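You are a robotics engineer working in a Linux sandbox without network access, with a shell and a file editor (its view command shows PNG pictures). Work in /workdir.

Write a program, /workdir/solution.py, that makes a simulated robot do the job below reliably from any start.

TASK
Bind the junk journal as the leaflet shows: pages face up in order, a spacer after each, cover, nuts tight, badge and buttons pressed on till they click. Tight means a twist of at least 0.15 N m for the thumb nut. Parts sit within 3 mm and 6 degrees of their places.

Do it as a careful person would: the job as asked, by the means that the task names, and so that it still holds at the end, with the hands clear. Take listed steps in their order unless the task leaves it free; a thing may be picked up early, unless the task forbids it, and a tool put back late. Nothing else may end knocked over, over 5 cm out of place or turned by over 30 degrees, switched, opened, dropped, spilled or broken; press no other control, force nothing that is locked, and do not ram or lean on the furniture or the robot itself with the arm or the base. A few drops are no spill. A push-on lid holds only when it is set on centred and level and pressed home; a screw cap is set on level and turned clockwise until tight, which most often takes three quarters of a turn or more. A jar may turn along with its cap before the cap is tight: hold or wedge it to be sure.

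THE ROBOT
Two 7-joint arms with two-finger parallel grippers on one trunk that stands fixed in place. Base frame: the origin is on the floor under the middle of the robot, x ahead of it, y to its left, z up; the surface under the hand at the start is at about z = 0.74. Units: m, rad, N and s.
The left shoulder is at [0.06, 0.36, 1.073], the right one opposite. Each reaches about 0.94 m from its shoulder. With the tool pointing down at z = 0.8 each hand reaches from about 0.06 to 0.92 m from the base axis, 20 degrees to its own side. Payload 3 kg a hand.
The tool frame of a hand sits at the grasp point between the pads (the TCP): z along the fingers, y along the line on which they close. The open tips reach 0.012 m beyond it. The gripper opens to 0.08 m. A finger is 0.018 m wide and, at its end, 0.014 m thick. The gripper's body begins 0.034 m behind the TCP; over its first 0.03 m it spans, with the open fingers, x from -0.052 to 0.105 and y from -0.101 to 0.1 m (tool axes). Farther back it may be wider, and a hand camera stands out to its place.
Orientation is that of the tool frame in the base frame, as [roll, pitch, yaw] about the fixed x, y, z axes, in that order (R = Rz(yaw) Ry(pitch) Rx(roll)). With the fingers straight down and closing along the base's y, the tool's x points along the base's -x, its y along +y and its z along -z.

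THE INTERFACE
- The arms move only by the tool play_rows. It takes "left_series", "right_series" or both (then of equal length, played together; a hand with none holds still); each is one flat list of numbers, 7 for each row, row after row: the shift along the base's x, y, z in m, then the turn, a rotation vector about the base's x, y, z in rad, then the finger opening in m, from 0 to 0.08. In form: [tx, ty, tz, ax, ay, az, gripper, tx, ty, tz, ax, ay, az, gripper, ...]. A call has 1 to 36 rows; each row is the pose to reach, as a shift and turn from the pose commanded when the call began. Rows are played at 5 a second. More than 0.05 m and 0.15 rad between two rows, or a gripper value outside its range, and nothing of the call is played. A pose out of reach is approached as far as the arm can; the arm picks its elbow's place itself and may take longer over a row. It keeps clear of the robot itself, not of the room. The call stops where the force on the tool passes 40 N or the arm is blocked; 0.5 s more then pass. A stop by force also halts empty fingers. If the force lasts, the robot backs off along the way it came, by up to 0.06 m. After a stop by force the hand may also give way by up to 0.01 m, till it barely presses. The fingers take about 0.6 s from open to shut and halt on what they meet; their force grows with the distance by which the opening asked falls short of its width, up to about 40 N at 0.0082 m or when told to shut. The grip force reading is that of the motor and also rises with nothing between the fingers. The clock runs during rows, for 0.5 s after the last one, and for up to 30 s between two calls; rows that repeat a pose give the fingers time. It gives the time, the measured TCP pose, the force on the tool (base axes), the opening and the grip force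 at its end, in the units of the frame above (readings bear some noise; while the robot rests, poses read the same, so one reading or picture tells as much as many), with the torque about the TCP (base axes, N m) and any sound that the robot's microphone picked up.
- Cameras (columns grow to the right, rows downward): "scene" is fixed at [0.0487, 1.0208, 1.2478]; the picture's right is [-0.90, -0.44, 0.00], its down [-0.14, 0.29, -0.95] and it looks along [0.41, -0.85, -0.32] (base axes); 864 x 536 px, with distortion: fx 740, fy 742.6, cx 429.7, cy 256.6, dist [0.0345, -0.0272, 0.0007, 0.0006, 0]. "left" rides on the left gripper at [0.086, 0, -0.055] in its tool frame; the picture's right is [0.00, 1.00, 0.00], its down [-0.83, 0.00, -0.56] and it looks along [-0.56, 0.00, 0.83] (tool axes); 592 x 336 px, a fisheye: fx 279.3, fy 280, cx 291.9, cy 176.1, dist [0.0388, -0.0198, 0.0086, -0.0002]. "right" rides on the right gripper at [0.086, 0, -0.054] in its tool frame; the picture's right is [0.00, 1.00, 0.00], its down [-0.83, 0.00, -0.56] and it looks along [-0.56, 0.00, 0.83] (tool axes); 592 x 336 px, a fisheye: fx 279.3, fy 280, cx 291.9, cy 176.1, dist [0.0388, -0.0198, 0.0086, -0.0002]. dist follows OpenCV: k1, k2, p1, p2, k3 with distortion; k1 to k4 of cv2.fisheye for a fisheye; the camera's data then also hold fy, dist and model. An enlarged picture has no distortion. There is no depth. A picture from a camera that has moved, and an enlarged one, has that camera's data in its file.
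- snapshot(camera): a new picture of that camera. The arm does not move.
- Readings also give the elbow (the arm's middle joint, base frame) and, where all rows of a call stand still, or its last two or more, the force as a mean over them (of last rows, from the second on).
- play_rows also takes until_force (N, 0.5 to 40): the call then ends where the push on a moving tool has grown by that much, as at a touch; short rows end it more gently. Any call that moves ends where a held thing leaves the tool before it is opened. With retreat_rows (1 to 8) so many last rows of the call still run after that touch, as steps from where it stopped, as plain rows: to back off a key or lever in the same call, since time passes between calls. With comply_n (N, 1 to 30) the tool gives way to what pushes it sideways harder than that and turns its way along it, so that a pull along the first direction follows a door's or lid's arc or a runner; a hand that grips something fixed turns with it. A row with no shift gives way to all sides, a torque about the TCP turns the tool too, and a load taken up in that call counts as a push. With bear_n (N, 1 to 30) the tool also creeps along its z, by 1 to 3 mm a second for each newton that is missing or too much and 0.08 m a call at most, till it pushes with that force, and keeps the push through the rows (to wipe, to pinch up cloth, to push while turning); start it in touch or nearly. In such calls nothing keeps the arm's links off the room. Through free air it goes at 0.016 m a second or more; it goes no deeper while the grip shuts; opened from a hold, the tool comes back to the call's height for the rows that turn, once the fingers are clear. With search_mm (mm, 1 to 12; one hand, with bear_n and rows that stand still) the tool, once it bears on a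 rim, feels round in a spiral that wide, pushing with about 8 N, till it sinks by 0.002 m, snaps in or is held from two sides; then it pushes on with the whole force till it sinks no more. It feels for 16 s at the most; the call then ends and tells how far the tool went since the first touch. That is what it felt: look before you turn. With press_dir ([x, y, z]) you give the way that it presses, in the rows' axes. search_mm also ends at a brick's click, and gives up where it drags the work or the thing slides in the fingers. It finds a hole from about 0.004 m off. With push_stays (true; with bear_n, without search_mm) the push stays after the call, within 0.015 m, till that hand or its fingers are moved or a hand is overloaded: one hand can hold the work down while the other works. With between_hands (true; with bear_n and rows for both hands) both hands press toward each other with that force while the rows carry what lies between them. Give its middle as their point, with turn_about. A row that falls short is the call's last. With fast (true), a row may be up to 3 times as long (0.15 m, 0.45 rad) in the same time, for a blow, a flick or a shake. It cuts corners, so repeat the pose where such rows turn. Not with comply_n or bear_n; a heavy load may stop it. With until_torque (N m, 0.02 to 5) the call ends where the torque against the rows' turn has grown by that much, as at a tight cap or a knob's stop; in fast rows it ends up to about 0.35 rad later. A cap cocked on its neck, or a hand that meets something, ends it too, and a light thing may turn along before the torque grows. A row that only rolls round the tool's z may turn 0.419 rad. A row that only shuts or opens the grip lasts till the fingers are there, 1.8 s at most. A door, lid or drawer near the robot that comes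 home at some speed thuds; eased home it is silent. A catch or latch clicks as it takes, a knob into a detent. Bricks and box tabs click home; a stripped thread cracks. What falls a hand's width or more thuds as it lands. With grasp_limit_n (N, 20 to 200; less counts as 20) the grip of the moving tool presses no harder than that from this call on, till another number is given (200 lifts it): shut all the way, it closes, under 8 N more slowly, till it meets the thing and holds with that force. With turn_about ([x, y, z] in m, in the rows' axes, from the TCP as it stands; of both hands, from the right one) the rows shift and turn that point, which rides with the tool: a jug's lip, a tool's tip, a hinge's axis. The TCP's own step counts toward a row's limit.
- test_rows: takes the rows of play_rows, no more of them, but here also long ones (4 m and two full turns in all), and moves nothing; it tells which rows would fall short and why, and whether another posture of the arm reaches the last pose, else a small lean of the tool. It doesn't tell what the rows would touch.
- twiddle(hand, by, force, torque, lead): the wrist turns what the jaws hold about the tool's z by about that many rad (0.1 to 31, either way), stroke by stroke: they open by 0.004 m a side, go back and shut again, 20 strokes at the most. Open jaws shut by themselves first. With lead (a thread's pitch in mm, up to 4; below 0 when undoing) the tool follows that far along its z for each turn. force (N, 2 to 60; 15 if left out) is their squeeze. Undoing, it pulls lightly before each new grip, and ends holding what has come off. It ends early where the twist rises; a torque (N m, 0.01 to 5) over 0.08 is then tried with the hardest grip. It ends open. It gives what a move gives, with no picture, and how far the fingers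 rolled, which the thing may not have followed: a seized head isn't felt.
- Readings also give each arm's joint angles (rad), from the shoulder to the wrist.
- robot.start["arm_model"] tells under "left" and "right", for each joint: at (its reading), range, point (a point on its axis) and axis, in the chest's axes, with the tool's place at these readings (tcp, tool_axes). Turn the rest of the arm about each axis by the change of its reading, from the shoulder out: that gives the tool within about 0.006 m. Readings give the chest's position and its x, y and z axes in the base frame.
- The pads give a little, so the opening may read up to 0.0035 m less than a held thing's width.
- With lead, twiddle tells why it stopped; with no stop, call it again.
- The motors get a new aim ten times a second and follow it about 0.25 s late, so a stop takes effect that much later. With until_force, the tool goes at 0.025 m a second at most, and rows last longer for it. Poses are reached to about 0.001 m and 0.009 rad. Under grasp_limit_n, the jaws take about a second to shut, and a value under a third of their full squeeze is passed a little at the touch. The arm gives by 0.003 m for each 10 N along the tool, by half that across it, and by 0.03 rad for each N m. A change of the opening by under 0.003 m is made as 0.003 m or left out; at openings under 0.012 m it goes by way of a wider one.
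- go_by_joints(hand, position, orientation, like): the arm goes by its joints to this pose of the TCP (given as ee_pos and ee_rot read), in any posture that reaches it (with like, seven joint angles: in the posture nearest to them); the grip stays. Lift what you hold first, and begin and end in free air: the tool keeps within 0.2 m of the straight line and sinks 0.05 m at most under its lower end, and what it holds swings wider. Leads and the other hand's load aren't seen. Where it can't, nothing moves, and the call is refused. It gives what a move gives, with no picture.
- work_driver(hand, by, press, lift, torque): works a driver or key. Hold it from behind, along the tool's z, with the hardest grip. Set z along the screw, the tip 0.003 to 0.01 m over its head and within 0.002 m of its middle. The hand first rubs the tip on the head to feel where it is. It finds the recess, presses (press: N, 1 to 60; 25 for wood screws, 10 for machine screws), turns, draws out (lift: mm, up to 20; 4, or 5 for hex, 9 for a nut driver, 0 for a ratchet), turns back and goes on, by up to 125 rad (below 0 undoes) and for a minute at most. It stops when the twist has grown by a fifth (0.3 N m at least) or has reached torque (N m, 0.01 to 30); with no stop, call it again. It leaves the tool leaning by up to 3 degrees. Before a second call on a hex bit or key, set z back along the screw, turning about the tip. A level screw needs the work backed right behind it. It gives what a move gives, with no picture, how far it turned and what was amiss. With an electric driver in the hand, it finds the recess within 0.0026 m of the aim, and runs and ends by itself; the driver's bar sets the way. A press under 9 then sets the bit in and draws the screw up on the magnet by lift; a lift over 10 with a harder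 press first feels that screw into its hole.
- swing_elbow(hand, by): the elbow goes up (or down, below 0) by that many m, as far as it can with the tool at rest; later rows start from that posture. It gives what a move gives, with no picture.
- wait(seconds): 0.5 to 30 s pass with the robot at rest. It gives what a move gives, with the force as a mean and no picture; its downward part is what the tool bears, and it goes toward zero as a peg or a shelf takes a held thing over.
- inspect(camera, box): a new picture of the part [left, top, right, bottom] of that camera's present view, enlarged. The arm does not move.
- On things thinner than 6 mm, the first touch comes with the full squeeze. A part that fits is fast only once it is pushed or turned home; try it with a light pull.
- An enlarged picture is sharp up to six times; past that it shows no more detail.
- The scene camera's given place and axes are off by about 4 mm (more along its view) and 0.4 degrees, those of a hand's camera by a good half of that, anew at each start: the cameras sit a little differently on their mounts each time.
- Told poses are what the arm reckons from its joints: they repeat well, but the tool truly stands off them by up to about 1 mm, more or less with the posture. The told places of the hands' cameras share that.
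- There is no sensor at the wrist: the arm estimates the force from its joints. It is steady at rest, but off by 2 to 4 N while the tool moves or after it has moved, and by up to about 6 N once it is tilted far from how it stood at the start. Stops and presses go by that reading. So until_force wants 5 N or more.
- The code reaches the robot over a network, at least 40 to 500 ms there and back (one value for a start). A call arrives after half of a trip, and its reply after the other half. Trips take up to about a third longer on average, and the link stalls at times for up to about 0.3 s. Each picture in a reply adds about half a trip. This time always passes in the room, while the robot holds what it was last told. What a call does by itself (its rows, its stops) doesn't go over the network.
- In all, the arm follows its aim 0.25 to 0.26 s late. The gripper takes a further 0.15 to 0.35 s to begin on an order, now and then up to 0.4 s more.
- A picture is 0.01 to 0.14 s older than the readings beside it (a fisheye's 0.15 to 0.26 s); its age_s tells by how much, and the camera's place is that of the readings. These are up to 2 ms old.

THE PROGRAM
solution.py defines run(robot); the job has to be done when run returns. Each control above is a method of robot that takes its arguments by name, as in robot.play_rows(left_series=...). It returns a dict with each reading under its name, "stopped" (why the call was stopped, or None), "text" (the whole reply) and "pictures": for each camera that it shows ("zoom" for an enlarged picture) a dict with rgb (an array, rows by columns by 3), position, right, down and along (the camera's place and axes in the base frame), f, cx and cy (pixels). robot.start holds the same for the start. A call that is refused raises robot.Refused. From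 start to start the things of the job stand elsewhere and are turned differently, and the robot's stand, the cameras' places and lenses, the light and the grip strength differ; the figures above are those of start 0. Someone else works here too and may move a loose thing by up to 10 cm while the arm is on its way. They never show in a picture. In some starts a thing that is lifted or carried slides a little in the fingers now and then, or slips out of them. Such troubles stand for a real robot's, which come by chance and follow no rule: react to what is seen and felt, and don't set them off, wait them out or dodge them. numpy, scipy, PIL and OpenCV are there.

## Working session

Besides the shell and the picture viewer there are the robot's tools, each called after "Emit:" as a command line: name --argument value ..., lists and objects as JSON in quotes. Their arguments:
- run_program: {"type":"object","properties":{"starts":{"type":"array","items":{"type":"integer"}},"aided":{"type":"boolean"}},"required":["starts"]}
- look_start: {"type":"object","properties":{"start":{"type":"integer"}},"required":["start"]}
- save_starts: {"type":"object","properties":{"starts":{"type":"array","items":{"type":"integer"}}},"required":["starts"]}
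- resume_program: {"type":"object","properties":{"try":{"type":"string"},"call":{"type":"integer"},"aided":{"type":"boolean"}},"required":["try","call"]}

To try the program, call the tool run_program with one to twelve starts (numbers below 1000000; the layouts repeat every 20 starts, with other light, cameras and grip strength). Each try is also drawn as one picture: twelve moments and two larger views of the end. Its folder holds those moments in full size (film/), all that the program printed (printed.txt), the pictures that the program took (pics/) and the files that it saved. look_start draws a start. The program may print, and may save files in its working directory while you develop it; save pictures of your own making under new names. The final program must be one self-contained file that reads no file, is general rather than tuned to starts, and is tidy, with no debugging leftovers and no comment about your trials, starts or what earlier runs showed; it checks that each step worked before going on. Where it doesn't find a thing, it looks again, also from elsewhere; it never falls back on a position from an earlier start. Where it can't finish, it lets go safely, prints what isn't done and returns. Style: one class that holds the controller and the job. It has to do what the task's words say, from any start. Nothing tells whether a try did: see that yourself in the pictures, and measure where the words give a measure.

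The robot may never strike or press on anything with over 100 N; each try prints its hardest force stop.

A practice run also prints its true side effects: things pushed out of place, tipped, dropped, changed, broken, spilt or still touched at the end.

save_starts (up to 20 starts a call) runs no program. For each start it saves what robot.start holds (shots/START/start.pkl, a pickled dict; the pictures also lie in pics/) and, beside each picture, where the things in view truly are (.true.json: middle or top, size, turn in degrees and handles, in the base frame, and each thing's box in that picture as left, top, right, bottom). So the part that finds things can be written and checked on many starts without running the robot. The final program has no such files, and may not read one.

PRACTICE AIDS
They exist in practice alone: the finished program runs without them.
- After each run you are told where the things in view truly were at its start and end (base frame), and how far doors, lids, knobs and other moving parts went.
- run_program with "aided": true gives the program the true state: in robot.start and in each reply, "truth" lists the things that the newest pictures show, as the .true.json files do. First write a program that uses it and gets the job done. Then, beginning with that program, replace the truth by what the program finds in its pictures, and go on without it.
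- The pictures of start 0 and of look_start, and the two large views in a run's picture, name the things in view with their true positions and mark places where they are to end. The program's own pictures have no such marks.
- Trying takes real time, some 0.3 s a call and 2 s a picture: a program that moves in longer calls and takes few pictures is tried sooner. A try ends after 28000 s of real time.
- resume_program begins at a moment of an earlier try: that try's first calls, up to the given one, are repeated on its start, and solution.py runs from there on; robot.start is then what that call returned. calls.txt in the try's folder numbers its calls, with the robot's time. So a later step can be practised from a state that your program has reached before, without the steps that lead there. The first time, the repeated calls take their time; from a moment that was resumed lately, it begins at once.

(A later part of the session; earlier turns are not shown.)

View /workdir/runs/002_start3/pics/000_scene.png

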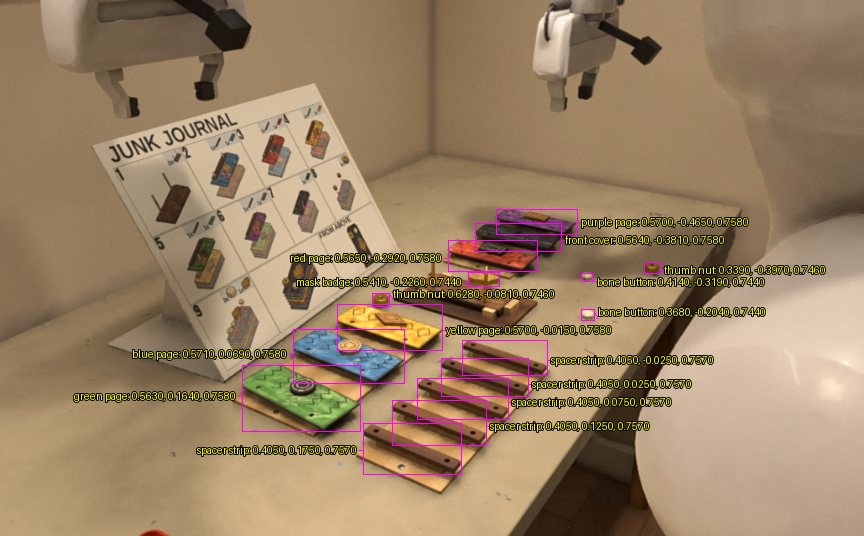

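View /workdir/dev/m_scene_6.png

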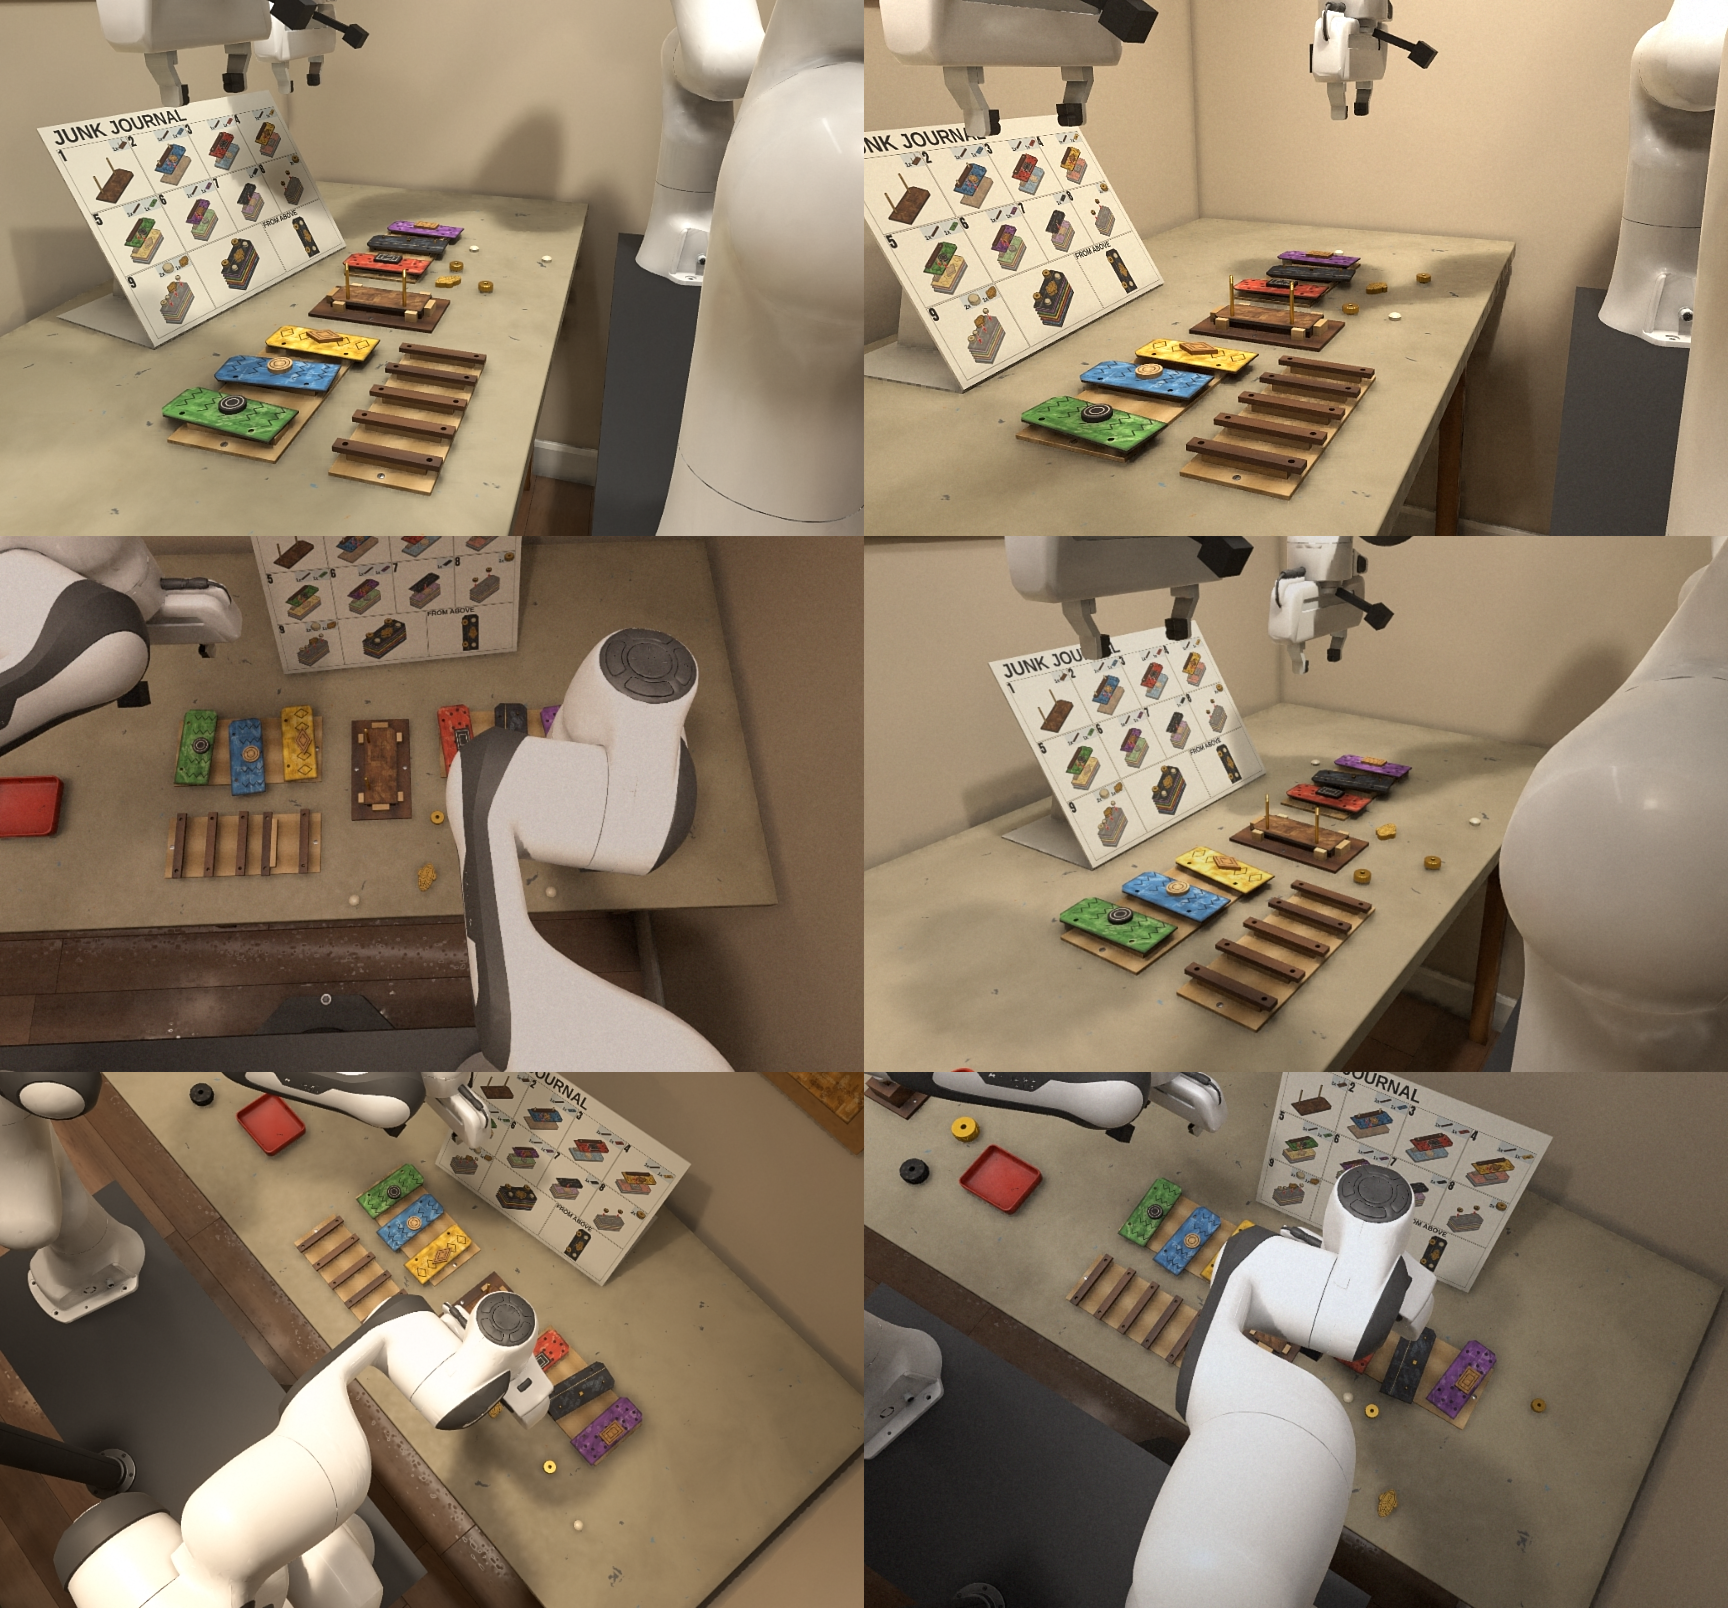

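```bash
cd /workdir; cat > dev/base.py <<'EOF'
import numpy as np, cv2, pickle
from scipy.spatial.transform import Rotation as Rot
DOWN = np.diag([-1.0, 1.0, -1.0])
def Rz(a): return Rot.from_euler('z', a).as_matrix()
def Ry(a): return Rot.from_euler('y', a).as_matrix()
def Rx(a): return Rot.from_euler('x', a).as_matrix()
class B:
    def __init__(s, robot):
        s.r = robot; s.last = robot.start; s.n = 0
        s.g = {h: robot.start[h + '_width'] for h in ('left', 'right')}
    def pose(s, h):
        return np.array(s.last[h + '_ee_pos']), Rot.from_euler('xyz', s.last[h + '_ee_rot']).as_matrix()
    def move(s, h, p=None, R=None, g=None, step=0.04, hold=0, **kw):
        p0, R0 = s.pose(h)
        p = p0 if p is None else np.array(p, float); R = R0 if R is None else R
        if g is not None: s.g[h] = g
        d = p - p0; w = Rot.from_matrix(R @ R0.T).as_rotvec()
        n = int(max(1, np.ceil(np.linalg.norm(d) / step), np.ceil(np.linalg.norm(w) / 0.14)))
        n = min(n, 36 - hold)
        rows = [list(d * min(i, n) / n) + list(w * min(i, n) / n) + [s.g[h]] for i in range(1, n + 1 + hold)]
        s.last = s.r.play_rows(**{h + '_series': [float(x) for r in rows for x in r]}, **kw)
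        return s.last
    def save(s, name, rep):
        pickle.dump(rep, open(name + '.pkl', 'wb'))
EOF
cat dev/base.py - > solution.py <<'EOF'
def run(robot):
    b = B(robot)
    print(robot.start.keys())
    print(robot.start.get('truth'))
    r = b.move('left', [0.45, 0.45, 1.05], DOWN)
    print(r['text']); print(r.keys(), r['pictures'].keys())
    r = b.move('right', [0.66, -0.05, 1.02], Ry(-0.3) @ DOWN)
    print(r['text'])
    r = robot.snapshot(camera='right'); b.save('leaf', r); print(r['text'])
    for i, box in enumerate([[100, 0, 500, 230], [180, 60, 300, 130],[280, 60, 400, 130],[180, 120, 300, 190],[280, 120, 400, 190]]):
        r = robot.inspect(camera='right', box=box); b.save('leaf%d' % i, r); print(r['text'], {k:(v if k!='rgb' else v.shape) for k,v in r['pictures']['zoom'].items()})
    r = b.move('right', [0.6, -0.05, 0.88], Ry(0.3) @ DOWN)
    r = robot.snapshot(camera='right'); b.save('jig', r)
    r = robot.inspect(camera='right', box=[200, 50, 400, 280]); b.save('jig0', r)
    print(r.get('truth'))
EOF
```

```text
(no output)
```

Emit:
run_program --starts '[0]' --aided true

```text
start 0: the program ran to its end; ended at 8 s after 11 calls; force stops 0; side effects: none; picture: runs/003_start0/film.png
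truly, at the start (base frame, m): blue page middle [0.67, 0.175, 0.758], turned -90.0 degrees; spacer strip middle [0.505, 0.275, 0.757], turned -90.0 degrees; red page middle [0.67, -0.185, 0.758], turned -90.0 degrees; spacer strip middle [0.505, 0.225, 0.757], turned -90.0 degrees; yellow page middle [0.656, 0.09, 0.758], turned -94.0 degrees; spacer strip middle [0.505, 0.175, 0.757], turned -90.0 degrees; green page middle [0.655, 0.271, 0.758], turned -92.0 degrees; spacer strip middle [0.505, 0.125, 0.757], turned -90.0 degrees; purple page middle [0.68, -0.357, 0.758], turned -86.0 degrees; spacer strip middle [0.505, 0.075, 0.757], turned -90.0 degrees; front cover middle [0.676, -0.269, 0.758], turned -83.0 degrees; thumb nut middle [0.57, 0.024, 0.746], turned -37.0 degrees; thumb nut middle [0.51, -0.116, 0.746], turned -78.0 degrees; mask badge middle [0.535, -0.463, 0.744], turned -122.0 degrees; bone button middle [0.553, -0.294, 0.744], turned -8.0 degrees; bone button middle [0.434, -0.231, 0.744], turned -112.0 degrees
truly, at the end (base frame, m): blue page middle [0.67, 0.175, 0.758], turned -90.0 degrees; spacer strip middle [0.505, 0.275, 0.757], turned -90.0 degrees; red page middle [0.67, -0.185, 0.758], turned -90.0 degrees; spacer strip middle [0.505, 0.225, 0.757], turned -90.0 degrees; yellow page middle [0.656, 0.09, 0.758], turned -94.0 degrees; spacer strip middle [0.505, 0.175, 0.757], turned -90.0 degrees; green page middle [0.655, 0.271, 0.758], turned -92.0 degrees; spacer strip middle [0.505, 0.125, 0.757], turned -90.0 degrees; purple page middle [0.68, -0.357, 0.758], turned -86.0 degrees; spacer strip middle [0.505, 0.075, 0.757], turned -90.0 degrees; front cover middle [0.676, -0.269, 0.758], turned -83.0 degrees; thumb nut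 middle [0.57, 0.024, 0.746], turned -37.0 degrees; thumb nut middle [0.51, -0.116, 0.746], turned -78.0 degrees; mask badge middle [0.535, -0.463, 0.744], turned -122.0 degrees; bone button middle [0.553, -0.294, 0.744], turned -8.0 degrees; bone button middle [0.434, -0.231, 0.744], turned -112.0 degrees
': array([-0.0029,  1.    , -0.0032]), 'down': array([0.6261, 0.0044, 0.7798]), 'along': array([ 7.798e-01,  2.000e-04, -6.261e-01]), 'f': 1304.9, 'cx': 56.3, 'cy': 400.8, 'age_s': 0.18, 'rgb': (592, 592, 3)}
[{'name': 'blue page', 'centre': [0.67, 0.175, 0.758], 'size': [0.056, 0.136, 0.008], 'yaw': -90.0, 'tilt': 0, 'foot_top_z': [0.754, 0.762]}, {'name': 'spacer strip', 'centre': [0.505, 0.275, 0.757], 'size': [0.014, 0.106, 0.006], 'yaw': -90.0, 'tilt': 0, 'foot_top_z': [0.754, 0.76]}, {'name': 'red page', 'centre': [0.67, -0.185, 0.758], 'size': [0.056, 0.136, 0.008], 'yaw': -90.0, 'tilt': 0, 'foot_top_z': [0.754, 0.762]}, {'name': 'spacer strip', 'centre': [0.505, 0.225, 0.757], 'size': [0.014, 0.106, 0.006], 'yaw': -90.0, 'tilt': 0, 'foot_top_z': [0.754, 0.76]}, {'name': 'yellow page', 'centre': [0.656, 0.09, 0.758], 'size': [0.056, 0.136, 0.008], 'yaw': -94.0, 'tilt': 0, 'foot_top_z': [0.754, 0.762]}, {'name': 'spacer strip', 'centre': [0.505, 0.175, 0.757], 'size': [0.014, 0.106, 0.006], 'yaw': -90.0, 'tilt': 0, 'foot_top_z': [0.754, 0.76]}, {'name': 'green page', 'centre': [0.655, 0.271, 0.758], 'size': [0.056, 0.136, 0.008], 'yaw': -92.0, 'tilt': 0, 'foot_top_z': [0.754, 0.762]}, {'name': 'spacer strip', 'centre': [0.505, 0.125, 0.757], 'size': [0.014, 0.106, 0.006], 'yaw': -90.0, 'tilt': 0, 'foot_top_z': [0.754, 0.76]}, {'name': 'purple page', 'centre': [0.68, -0.357, 0.758], 'size': [0.056, 0.136, 0.008], 'yaw': -86.0, 'tilt': 0, 'foot_top_z': [0.754, 0.762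]}, {'name': 'spacer strip', 'centre': [0.505, 0.075, 0.757], 'size': [0.014, 0.106, 0.006], 'yaw': -90.0, 'tilt': 0, 'foot_top_z': [0.754, 0.76]}, {'name': 'front cover', 'centre': [0.676, -0.269, 0.758], 'size': [0.056, 0.136, 0.009], 'yaw': -83.0, 'tilt': 0, 'foot_top_z': [0.754, 0.763]}, {'name': 'thumb nut', 'centre': [0.57, 0.024, 0.746], 'size': [0.023, 0.023, 0.012], 'yaw': -37.0, 'tilt': 0, 'foot_top_z': [0.74, 0.752]}, {'name': 'thumb nut', 'centre': [0.51, -0.116, 0.746], 'size': [0.023, 0.023, 0.012], 'yaw': -78.0, 'tilt': 0, 'foot_top_z': [0.74, 0.752]}, {'name': 'mask badge', 'centre': [0.535, -0.463, 0.744], 'size': [0.031, 0.046, 0.008], 'yaw': -122.0, 'tilt': 0, 'foot_top_z': [0.74, 0.748]}, {'name': 'bone button', 'centre': [0.553, -0.294, 0.744], 'size': [0.017, 0.017, 0.009], 'yaw': -8.0, 'tilt': 0, 'foot_top_z': [0.74, 0.749]}, {'name': 'bone button', 'centre': [0.434, -0.231, 0.744], 'size': [0.017, 0.017, 0.009], 'yaw': -112.0, 'tilt': 0, 'foot_top_z': [0.74, 0.749]}]
```

```bash
cd /workdir; ls -R runs/003_start0; cut -c1-400 runs/003_start0/printed.txt | head -90; cat runs/003_start0/calls.txt
```

```text
runs/003_start0:
calls.txt
film
film.png
jig.pkl
jig0.pkl
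leaf.pkl
leaf0.pkl
leaf1.pkl
leaf2.pkl
leaf3.pkl
leaf4.pkl
pics
printed.txt
solution.py

runs/003_start0/film:
00_0s.png
01_0s.png
02_0s.png
03_5s.png
04_5s.png
05_5s.png
06_5s.png
07_5s.png
08_5s.png
09_8s.png
10_8s.png
11_8s.png

runs/003_start0/pics:
000_left.json
000_left.png
000_right.json
000_right.png
000_scene.json
000_scene.png
003_right.json
003_right.png
004_zoom.json
004_zoom.png
005_zoom.json
005_zoom.png
006_zoom.json
006_zoom.png
007_zoom.json
007_zoom.png
008_zoom.json
008_zoom.png
011_right.json
011_right.png
012_zoom.json
012_zoom.png
dict_keys(['stopped', 'text', 't', 'left_ee_pos', 'left_ee_rot', 'left_ft_force', 'left_ft_torque', 'left_width', 'left_finger_force', 'left_joint angles', 'left_elbow', 'right_ee_pos', 'right_ee_rot', 'right_ft_force', 'right_ft_torque', 'right_width', 'right_finger_force', 'right_joint angles', 'right_elbow', 'chest position', 'chest axes', 'truth', 'pictures', 'arm_model'])
[{'name': 'blue page', 'centre': [0.67, 0.175, 0.758], 'size': [0.056, 0.136, 0.008], 'yaw': -90.0, 'tilt': 0, 'foot_top_z': [0.754, 0.762]}, {'name': 'spacer strip', 'centre': [0.505, 0.275, 0.757], 'size': [0.014, 0.106, 0.006], 'yaw': -90.0, 'tilt': 0, 'foot_top_z': [0.754, 0.76]}, {'name': 'red page', 'centre': [0.67, -0.185, 0.758], 'size': [0.056, 0.136, 0.008], 'yaw': -90.0, 'tilt': 0, 'foo
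t: 1.5
left_ee_pos: [0.4499, 0.4505, 1.0502]
left_ee_rot: [-3.14, 0.0, 3.14]
left_ft_force: [-0.4, -1.7, 0.2]
left_ft_torque: [0.28, -0.01, -0.09]
left_width: 0.08
left_finger_force: 0.0
left_joint angles: [-0.106, -0.429, -0.117, 2.567, -0.054, 1.002, -0.185]
left_elbow: [0.002, 0.3629, 1.3941]
right_ee_pos: [0.5216, -0.1796, 1.0877]
right_ee_rot: [3.142, 0.0, -3.141]
right_ft_force: [-0.7, -2.3, 0.1]
right_ft_torque: [0.19, -0.19, -0.04]
right_width: 0.08
right_finger_force: 0.1
right_joint angles: [0.272, -0.169, 0.096, 2.217, 0.017, 1.093, 0.36]
right_elbow: [0.0848, -0.345, 1.3981]
left joints allow a turn about the tool's z of: [4.189, -3.142]
chest position: [-0.0, -0.0004, 1.0729]
chest axes: [[1.0, 0.0001, -0.0001], [-0.0001, 1.0, 0.0002], [0.0001, -0.0002, 1.0]]
dict_keys(['stopped', 'text', 't', 'left_ee_pos', 'left_ee_rot', 'left_ft_force', 'left_ft_torque', 'left_width', 'left_finger_force', 'left_joint angles', 'left_elbow', 'right_ee_pos', 'right_ee_rot', 'right_ft_force', 'right_ft_torque', 'right_width', 'right_finger_force', 'right_joint angles', 'right_elbow', "left joints allow a turn about the tool's z of", 'chest position', 'chest axes', 'trut
t: 3.4
left_ee_pos: [0.4496, 0.4504, 1.0502]
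left_ee_rot: [3.14, 0.0, 3.142]
left_ft_force: [-0.7, -0.3, 0.1]
left_ft_torque: [-0.03, -0.16, -0.17]
left_width: 0.08
left_finger_force: 0.0
left_joint angles: [-0.108, -0.429, -0.115, 2.567, -0.058, 1.002, -0.182]
left_elbow: [0.002, 0.3629, 1.3941]
right_ee_pos: [0.6592, -0.0497, 1.02]
right_ee_rot: [-3.136, 0.295, -3.138]
right_ft_force: [1.2, -3.6, 2.0]
right_ft_torque: [0.35, 0.21, 0.02]
right_width: 0.08
right_finger_force: 0.1
right_joint angles: [0.372, 0.314, 0.14, 1.862, -0.283, 0.728, 0.684]
right_elbow: [0.2191, -0.286, 1.348]
right joints allow a turn about the tool's z of: [1.396, -4.538]
chest position: [-0.0003, -0.0003, 1.0729]
chest axes: [[1.0, 0.0001, 0.0002], [-0.0001, 1.0, 0.0001], [-0.0002, -0.0001, 1.0]]
taken
1.05 times; it has an f, cx and cy of its own {'position': array([ 0.5627, -0.0499,  1.0464]), 'right': array([-0.0029,  1.    , -0.0032]), 'down': array([0.6261, 0.0044, 0.7797]), 'along': array([ 7.797e-01,  3.000e-04, -6.261e-01]), 'f': 293.0, 'cx': 277.9, 'cy': 393.7, 'age_s': 0.197, 'rgb': (592, 592, 3)}
4.45 times; it has an f, cx and cy of its own {'position': array([ 0.5626, -0.0499,  1.0464]), 'right': array([-0.0029,  1.    , -0.0032]), 'down': array([0.626 , 0.0044, 0.7798]), 'along': array([ 7.798e-01,  3.000e-04, -6.260e-01]), 'f': 1242.0, 'cx': 553.8, 'cy': 685.5, 'age_s': 0.197, 'rgb': (592, 592, 3)}
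4.47 times; it has an f, cx and cy of its own {'position': array([ 0.5626, -0.0499,  1.0464]), 'right': array([-0.003 ,  1.    , -0.0032]), 'down': array([0.626 , 0.0044, 0.7798]), 'along': array([ 7.798e-01,  3.000e-04, -6.260e-01]), 'f': 1249.0, 'cx': 56.1, 'cy': 686.6, 'age_s': 0.165, 'rgb': (592, 592, 3)}
4.65 times; it has an f, cx and cy of its own {'position': array([ 0.5626, -0.0499,  1.0465]), 'right': array([-0.0029,  1.    , -0.0032]), 'down': array([0.626 , 0.0044, 0.7798]), 'along': array([ 7.798e-01,  2.000e-04, -6.261e-01]), 'f': 1298.4, 'cx': 553.8, 'cy': 400.2, 'age_s': 0.189, 'rgb': (592, 592, 3)}
4.67 times; it has an f, cx and cy of its own {'position': array([ 0.5626, -0.0499,  1.0465]), 'right': array([-0.0029,  1.    , -0.0032]), 'down': array([0.6261, 0.0044, 0.7798]), 'along': array([ 7.798e-01,  2.000e-04, -6.261e-01]), 'f': 1304.9, 'cx': 56.3, 'cy': 400.8, 'age_s': 0.18, 'rgb': (592, 592, 3)}
[{'name': 'blue page', 'centre': [0.67, 0.175, 0.758], 'size': [0.056, 0.136, 0.008], 'yaw': -90.0, 'tilt': 0, 'foot_top_z': [0.754, 0.762]}, {'name': 'spacer strip', 'centre': [0.505, 0.275, 0.757], 'size': [0.014, 0.106, 0.006], 'yaw': -90.0, 'tilt': 0, 'foot_top_z': [0.754, 0.76]}, {'name': 'red page', 'centre': [0.67, -0.185, 0.758], 'size': [0.056, 0.136, 0.008], 'yaw': -90.0, 'tilt': 0, 'foo
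1 1.5 s play_rows
2 3.4 s play_rows
3 3.6 s snapshot
4 3.9 s inspect
5 4.2 s inspect
6 4.5 s inspect
7 4.7 s inspect
8 5.0 s inspect
9 6.8 s play_rows
10 7.0 s snapshot
11 7.3 s inspect
```

```bash
cd /workdir; cat > dev/mont.py <<'EOF'
import sys, numpy as np
from PIL import Image, ImageDraw
# usage: mont.py out cols [scale] files...   (prefix r: rotates by 180)
out, cols = sys.argv[1], int(sys.argv[2]); fs = sys.argv[3:]
sc = 1.0
try: sc = float(fs[0]); fs = fs[1:]
except ValueError: pass
ims = []
for f in fs:
    im = Image.open(f[2:] if f.startswith('r:') else f).convert('RGB')
    if f.startswith('r:'): im = im.rotate(180)
    im = im.resize((int(im.width * sc), int(im.height * sc)), Image.LANCZOS)
    ImageDraw.Draw(im).text((3, 3), f.split('/')[-1][:-4], fill=(0, 255, 255))
    ims.append(im)
W = max(i.width for i in ims); rows = [ims[i:i + cols] for i in range(0, len(ims), cols)]
H = [max(i.height for i in r) for r in rows]
M = Image.new('RGB', (W * cols, sum(H)))
for k, r in enumerate(rows):
    for j, im in enumerate(r): M.paste(im, (j * W, sum(H[:k])))
M.save(out)
EOF
P=runs/003_start0/pics; python3 dev/mont.py dev/v.png 3 r:$P/004_zoom.png r:$P/005_zoom.png r:$P/006_zoom.png r:$P/007_zoom.png r:$P/008_zoom.png r:$P/012_zoom.png r:$P/003_right.png r:$P/011_right.png
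```

```text
(no output)
```

View /workdir/dev/v.png

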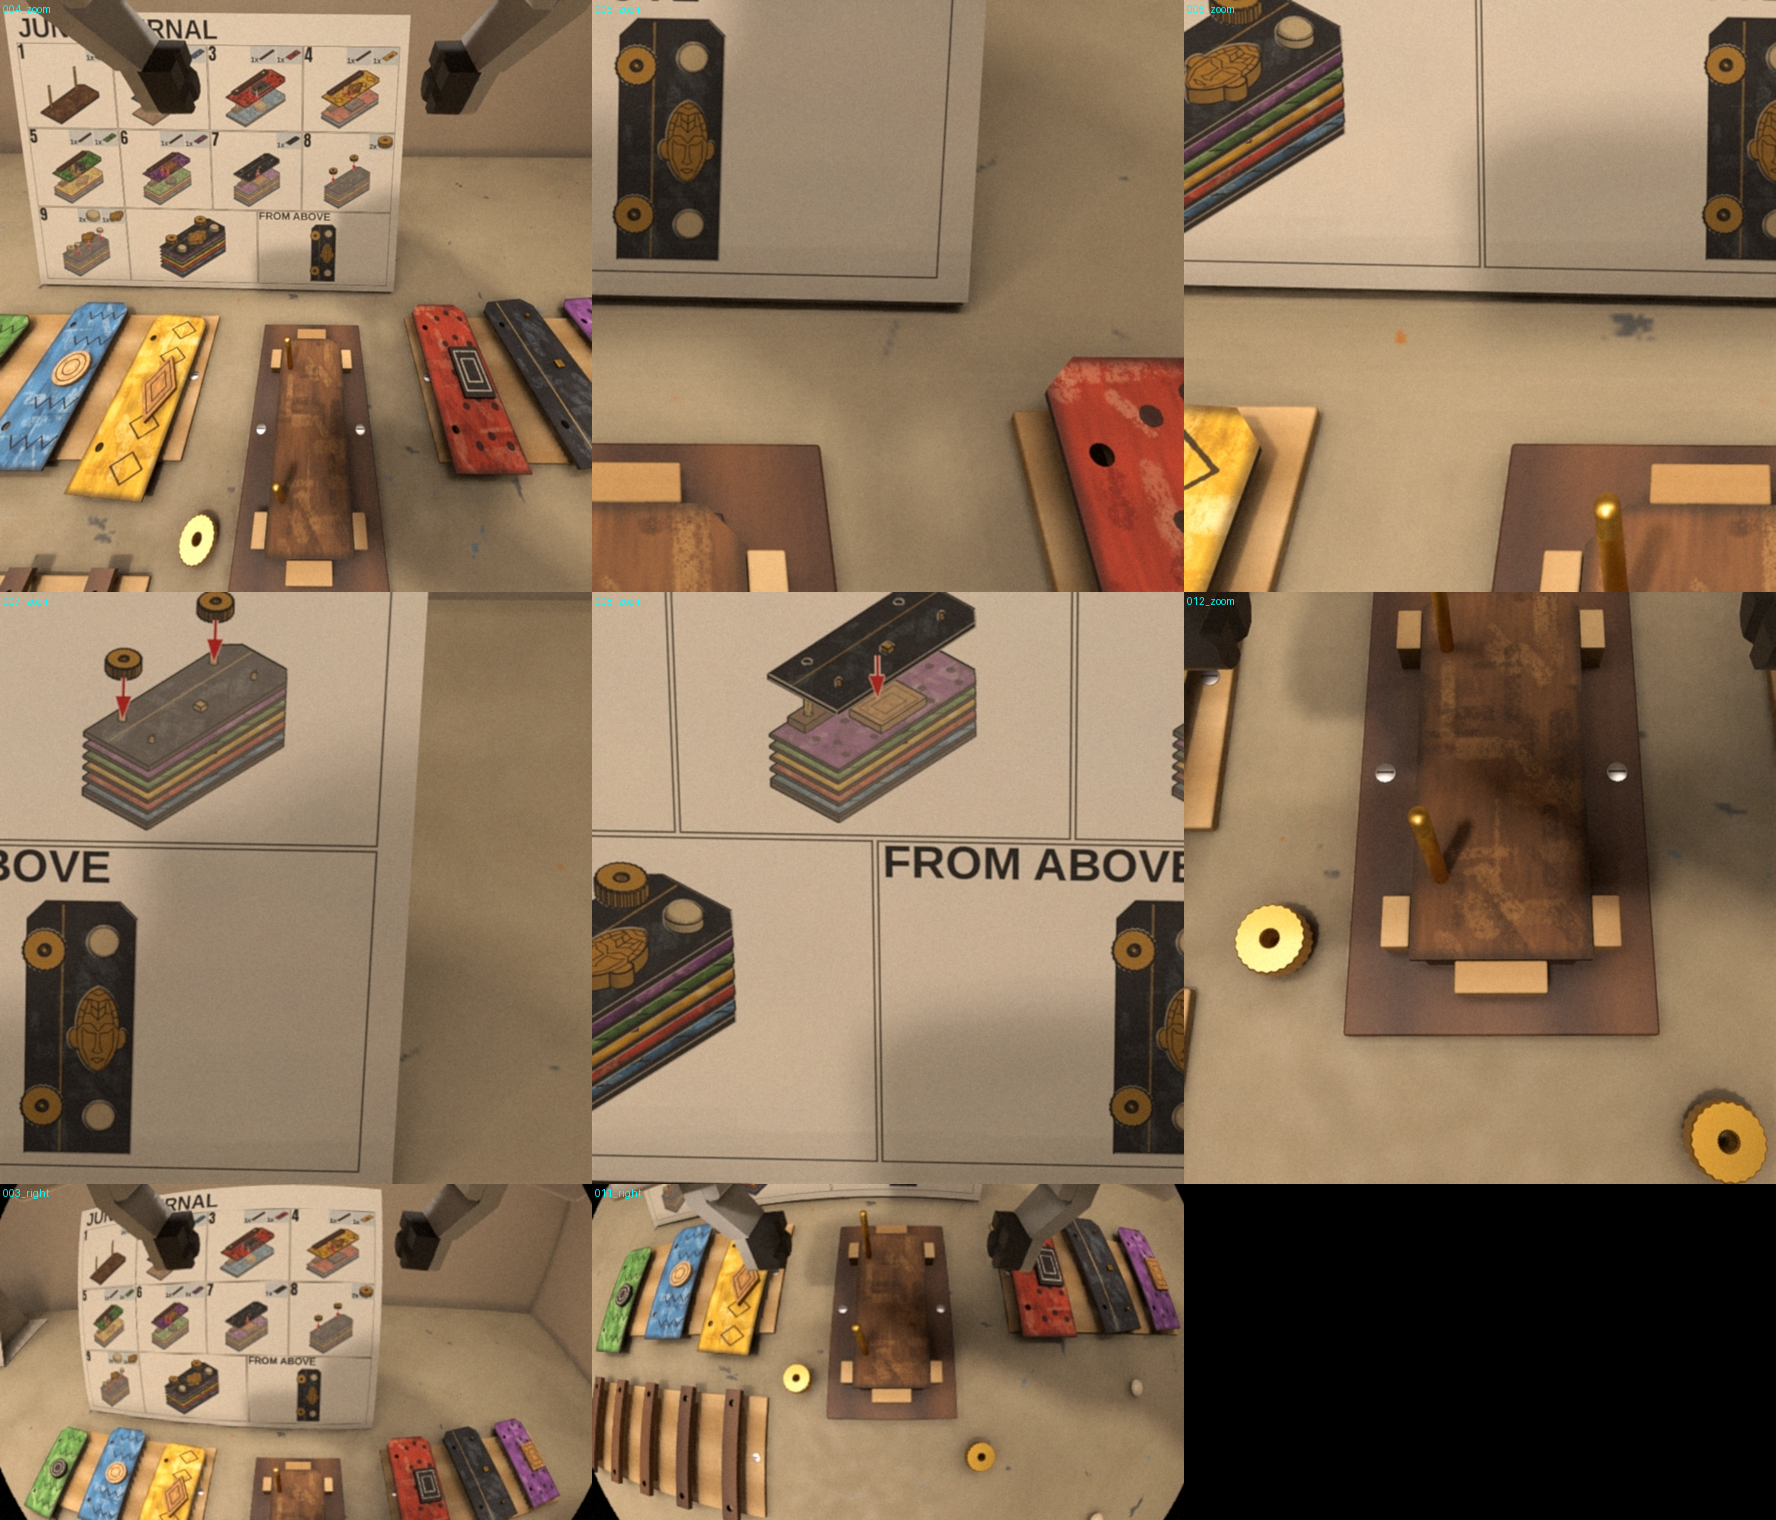

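```bash
cd /workdir; cat >> dev/base.py <<'EOF'
def fish(pic, P):
    q = (np.atleast_2d(P) - pic['position']) @ np.array([pic['right'], pic['down'], pic['along']]).T
    r = np.hypot(q[:, 0], q[:, 1]); th = np.arctan2(r, q[:, 2]); k = pic['dist']
    td = th * (1 + k[0] * th**2 + k[1] * th**4 + k[2] * th**6 + k[3] * th**8)
    return np.c_[pic['cx'] + pic['f'] * td * q[:, 0] / r, pic['cy'] + pic['fy'] * td * q[:, 1] / r]
def aim(target, dist, yaw, tilt, off=0.0):
    """tool pose whose camera looks at target from dist"""
    R = Rz(yaw) @ Ry(tilt) @ DOWN
    a = np.array([-np.sin(0.597 + off), 0, np.cos(0.597 + off)])
    return np.array(target) - R @ (np.array([0.086, 0, -0.055]) + dist * a), R
def zoom(b, h, target, half, name):
    pic = dict(b.r.start['pictures'][h]); p, R = b.pose(h)
    pic['position'] = p + R @ [0.086, 0, -0.055]; pic['right'] = R @ [0, 1, 0]; pic['down'] = R @ [-0.827, 0, -0.562]; pic['along'] = R @ [-0.562, 0, 0.827]
    u, v = fish(pic, target)[0]; s = half / np.linalg.norm(pic['position'] - target) * 280
    s = max(s, 45)
    box = [int(max(0, u - s)), int(max(0, v - s)), int(min(592, u + s)), int(min(336, v + s))]
    r = b.r.inspect(camera=h, box=box); r = dict(r); r['pose'] = b.last; r['hand'] = h; b.save(name, r)
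EOF
cat dev/base.py - > solution.py <<'EOF'
def run(robot):
    b = B(robot)
    T = robot.start['truth']
    def pos(n, k=0): return np.array([t['centre'] for t in T if t['name'] == n][k])
    jig = np.array([0.635, -0.05, 0.77])
    for h in ('right', 'left'):
        if h == 'right': b.move('left', [0.40, 0.50, 1.05], DOWN)
        else: b.move('right', [0.40, -0.50, 1.05], DOWN)
        k = 0
        views = [(0, 0.3, 0.26), (0, 0.6, 0.26), (0, 0, 0.26), (0.7, 0.2, 0.26), (1.4, 0.2, 0.26), (0.7, 0.5, 0.26), (-0.7, 0.2, 0.26), (-1.3, 0.2, 0.26), (-0.6, 0.55, 0.26), (0, 0.3, 0.2)]
        for yaw, tilt, d in views:
            p, R = aim(jig, d, yaw, tilt)
            r = b.move(h, p, R, hold=2); print(h, k, r['stopped'], np.round(b.pose(h)[0] - p, 4))
            zoom(b, h, jig, 0.11, f'jig_{h}{k}'); k += 1
        if h == 'right':
            for k, (yaw, tilt) in enumerate([(0, 0.1), (1.0, 0), (-1.0, 0)]):
              for j, dx in enumerate((-0.045, 0.045)):
                t = jig + [dx, 0.02, 0.03]
                p, R = aim(t, 0.16, yaw, tilt); b.move(h, p, R, hold=2); zoom(b, h, t, 0.035, f'post{j}_{k}')
        names = [('red page', 0, .08), ('front cover', 0, .08), ('purple page', 0, .08), ('thumb nut', 1, .02), ('bone button', 0, .02), ('mask badge', 0, .03)] if h == 'right' else [('yellow page', 0, .08), ('blue page', 0, .08), ('green page', 0, .08), ('spacer strip', 2, .07)]
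        for n, i, half in names:
            t = pos(n, i)
            for k, (yaw, tilt) in enumerate([(0, 0.6), (0, -0.1), (1.2 if h == 'right' else -1.2, -0.1)]):
                p, R = aim(t, 0.2 if half > 0.05 else 0.17, yaw, tilt)
                r = b.move(h, p, R, hold=2); print(n, k, r['stopped'], np.round(p, 3), np.round(b.pose(h)[0] - p, 4))
                zoom(b, h, t, half, f'{n.split()[0]}_{k}')
        b.move(h, b.pose(h)[0] + [0, 0, 0.1])
EOF
```

```text
(no output)
```

Emit:
run_program --starts '[0]' --aided true

```text
start 0: the program ran to its end; ended at 165 s after 116 calls; force stops 0; side effects: none; picture: runs/004_start0/film.png
truly, at the start (base frame, m): blue page middle [0.67, 0.175, 0.758], turned -90.0 degrees; spacer strip middle [0.505, 0.275, 0.757], turned -90.0 degrees; red page middle [0.67, -0.185, 0.758], turned -90.0 degrees; spacer strip middle [0.505, 0.225, 0.757], turned -90.0 degrees; yellow page middle [0.656, 0.09, 0.758], turned -94.0 degrees; spacer strip middle [0.505, 0.175, 0.757], turned -90.0 degrees; green page middle [0.655, 0.271, 0.758], turned -92.0 degrees; spacer strip middle [0.505, 0.125, 0.757], turned -90.0 degrees; purple page middle [0.68, -0.357, 0.758], turned -86.0 degrees; spacer strip middle [0.505, 0.075, 0.757], turned -90.0 degrees; front cover middle [0.676, -0.269, 0.758], turned -83.0 degrees; thumb nut middle [0.57, 0.024, 0.746], turned -37.0 degrees; thumb nut middle [0.51, -0.116, 0.746], turned -78.0 degrees; mask badge middle [0.535, -0.463, 0.744], turned -122.0 degrees; bone button middle [0.553, -0.294, 0.744], turned -8.0 degrees; bone button middle [0.434, -0.231, 0.744], turned -112.0 degrees
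truly, at the end (base frame, m): blue page middle [0.67, 0.175, 0.758], turned -90.0 degrees; spacer strip middle [0.505, 0.275, 0.757], turned -90.0 degrees; red page middle [0.67, -0.185, 0.758], turned -90.0 degrees; spacer strip middle [0.505, 0.225, 0.757], turned -90.0 degrees; yellow page middle [0.656, 0.09, 0.758], turned -94.0 degrees; spacer strip middle [0.505, 0.175, 0.757], turned -90.0 degrees; green page middle [0.655, 0.271, 0.758], turned -92.0 degrees; spacer strip middle [0.505, 0.125, 0.757], turned -90.0 degrees; purple page middle [0.68, -0.357, 0.758], turned -86.0 degrees; spacer strip middle [0.505, 0.075, 0.757], turned -90.0 degrees; front cover middle [0.676, -0.269, 0.758], turned -83.0 degrees; thumb nut middle [0.57, 0.024, 0.746], turned -37.0 degrees; thumb nut middle [0.51, -0.116, 0.746], turned -78.0 degrees; mask badge middle [0.535, -0.463, 0.744], turned -122.0 degrees; bone button middle [0.553, -0.294, 0.744], turned -8.0 degrees; bone button middle [0.434, -0.231, 0.744], turned -112.0 degrees
ight 6 None [-0.0001 -0.0009  0.0002]
right 7 None [ 0.0002  0.0003 -0.0002]
right 8 None [-0.     -0.0004  0.0003]
right 9 None [0.0002 0.0004 0.0001]
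red page 0 None [ 0.711 -0.185  0.864] [0.0002 0.0003 0.0001]
red page 1 None [ 0.633 -0.185  0.865] [-0.0004 -0.0003 -0.0003]
red page 2 None [ 0.656 -0.22   0.865] [0.0002 0.0001 0.0004]
front cover 0 None [ 0.717 -0.269  0.864] [ 0.0001  0.0002 -0.0002]
front cover 1 None [ 0.639 -0.269  0.865] [-0.0003 -0.0001 -0.    ]
front cover 2 None [ 0.662 -0.304  0.865] [ 0.      0.0001 -0.0006]
purple page 0 None [ 0.721 -0.357  0.864] [ 0.0002 -0.0004  0.001 ]
purple page 1 None [ 0.643 -0.357  0.865] [ 0.      0.0003 -0.0001]
purple page 2 None [ 0.666 -0.392  0.865] [ 0.0003 -0.0002 -0.    ]
thumb nut 0 None [ 0.55  -0.116  0.822] [-0.0001 -0.0001 -0.0002]
thumb nut 1 None [ 0.492 -0.116  0.83 ] [-0.0005  0.     -0.    ]
thumb nut 2 None [ 0.503 -0.133  0.83 ] [ 0.      0.0003 -0.0001]
bone button 0 None [ 0.593 -0.294  0.82 ] [-0.0002 -0.0002 -0.0002]
bone button 1 None [ 0.535 -0.294  0.828] [ 0.0003 -0.0006  0.0006]
bone button 2 None [ 0.546 -0.311  0.828] [ 0.0002  0.001  -0.0001]
mask badge 0 None [ 0.575 -0.463  0.82 ] [-0.0002 -0.0008 -0.0002]
mask badge 1 None [ 0.517 -0.463  0.828] [-0.0002  0.0007 -0.0005]
mask badge 2 None [ 0.528 -0.48   0.828] [ 0.0006 -0.0002  0.0006]
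left 0 None [-0.0005  0.0009 -0.0003]
left 1 None [-0.0246  0.      0.0021]
left 2 None [-0.0002  0.0003 -0.    ]
left 3 None [-0.0004  0.0002 -0.0004]
left 4 None [ 0.0007 -0.      0.0002]
left 5 None [0.     0.0004 0.    ]
left 6 None [-0.0003 -0.0004 -0.0002]
left 7 None [0.0004 0.0007 0.    ]
left 8 None [-0.0154  0.0192  0.0001]
left 9 None [-0.0004  0.0006  0.0001]
yellow page 0 None [0.697 0.09  0.864] [-0.0051 -0.0129  0.0015]
yellow page 1 None [0.619 0.09  0.865] [-0.001  -0.0001  0.0004]
yellow page 2 None [0.642 0.125 0.865] [ 0.0004 -0.0007 -0.    ]
blue page 0 None [0.711 0.175 0.864] [-0.0002 -0.0001  0.0002]
blue page 1 None [0.633 0.175 0.865] [ 0.0005  0.0009 -0.0002]
blue page 2 None [0.656 0.21  0.865] [-0.0001 -0.0004  0.0001]
green page 0 None [0.696 0.271 0.864] [-0.0006  0.0001 -0.    ]
green page 1 None [0.618 0.271 0.865] [ 0.0004 -0.0001  0.0004]
green page 2 None [0.641 0.306 0.865] [-0.0002  0.0004 -0.0005]
spacer strip 0 None [0.546 0.175 0.863] [ 0.0002 -0.0005  0.0001]
spacer strip 1 None [0.468 0.175 0.864] [-0.0001  0.0001 -0.0001]
spacer strip 2 None [0.491 0.21  0.864] [-0.0003  0.0005 -0.    ]
```

```bash
cd /workdir; cat > dev/topng.py <<'EOF'
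import sys, pickle, glob, os
from PIL import Image
d = sys.argv[1]; os.makedirs(d + '/png', exist_ok=True)
for f in glob.glob(d + '/*.pkl'):
    r = pickle.load(open(f, 'rb'))
    for c, p in r['pictures'].items():
        Image.fromarray(p['rgb']).save(d + '/png/' + os.path.basename(f)[:-4] + '.png')
EOF
python3 dev/topng.py runs/004_start0; P=runs/004_start0/png; python3 dev/mont.py dev/v.png 3 r:$P/thumb_?.png; python3 dev/mont.py dev/v.png 3 $(for n in thumb bone mask; do for k in 0 1 2; do echo r:$P/${n}_$k.png; done; done); python3 dev/mont.py dev/v2.png 3 $(for n in front red spacer; do for k in 0 1 2; do echo r:$P/${n}_$k.png; done; done)
```

```text
Traceback (most recent call last):
  File "/workdir/dev/mont.py", line 10, in <module>
    im = Image.open(f[2:] if f.startswith('r:') else f).convert('RGB')
         ~~~~~~~~~~^^^^^^^^^^^^^^^^^^^^^^^^^^^^^^^^^^^^
    fp = builtins.open(filename, "rb")
FileNotFoundError: [Errno 2] No such file or directory: 'runs/004_start0/png/thumb_?.png'
```

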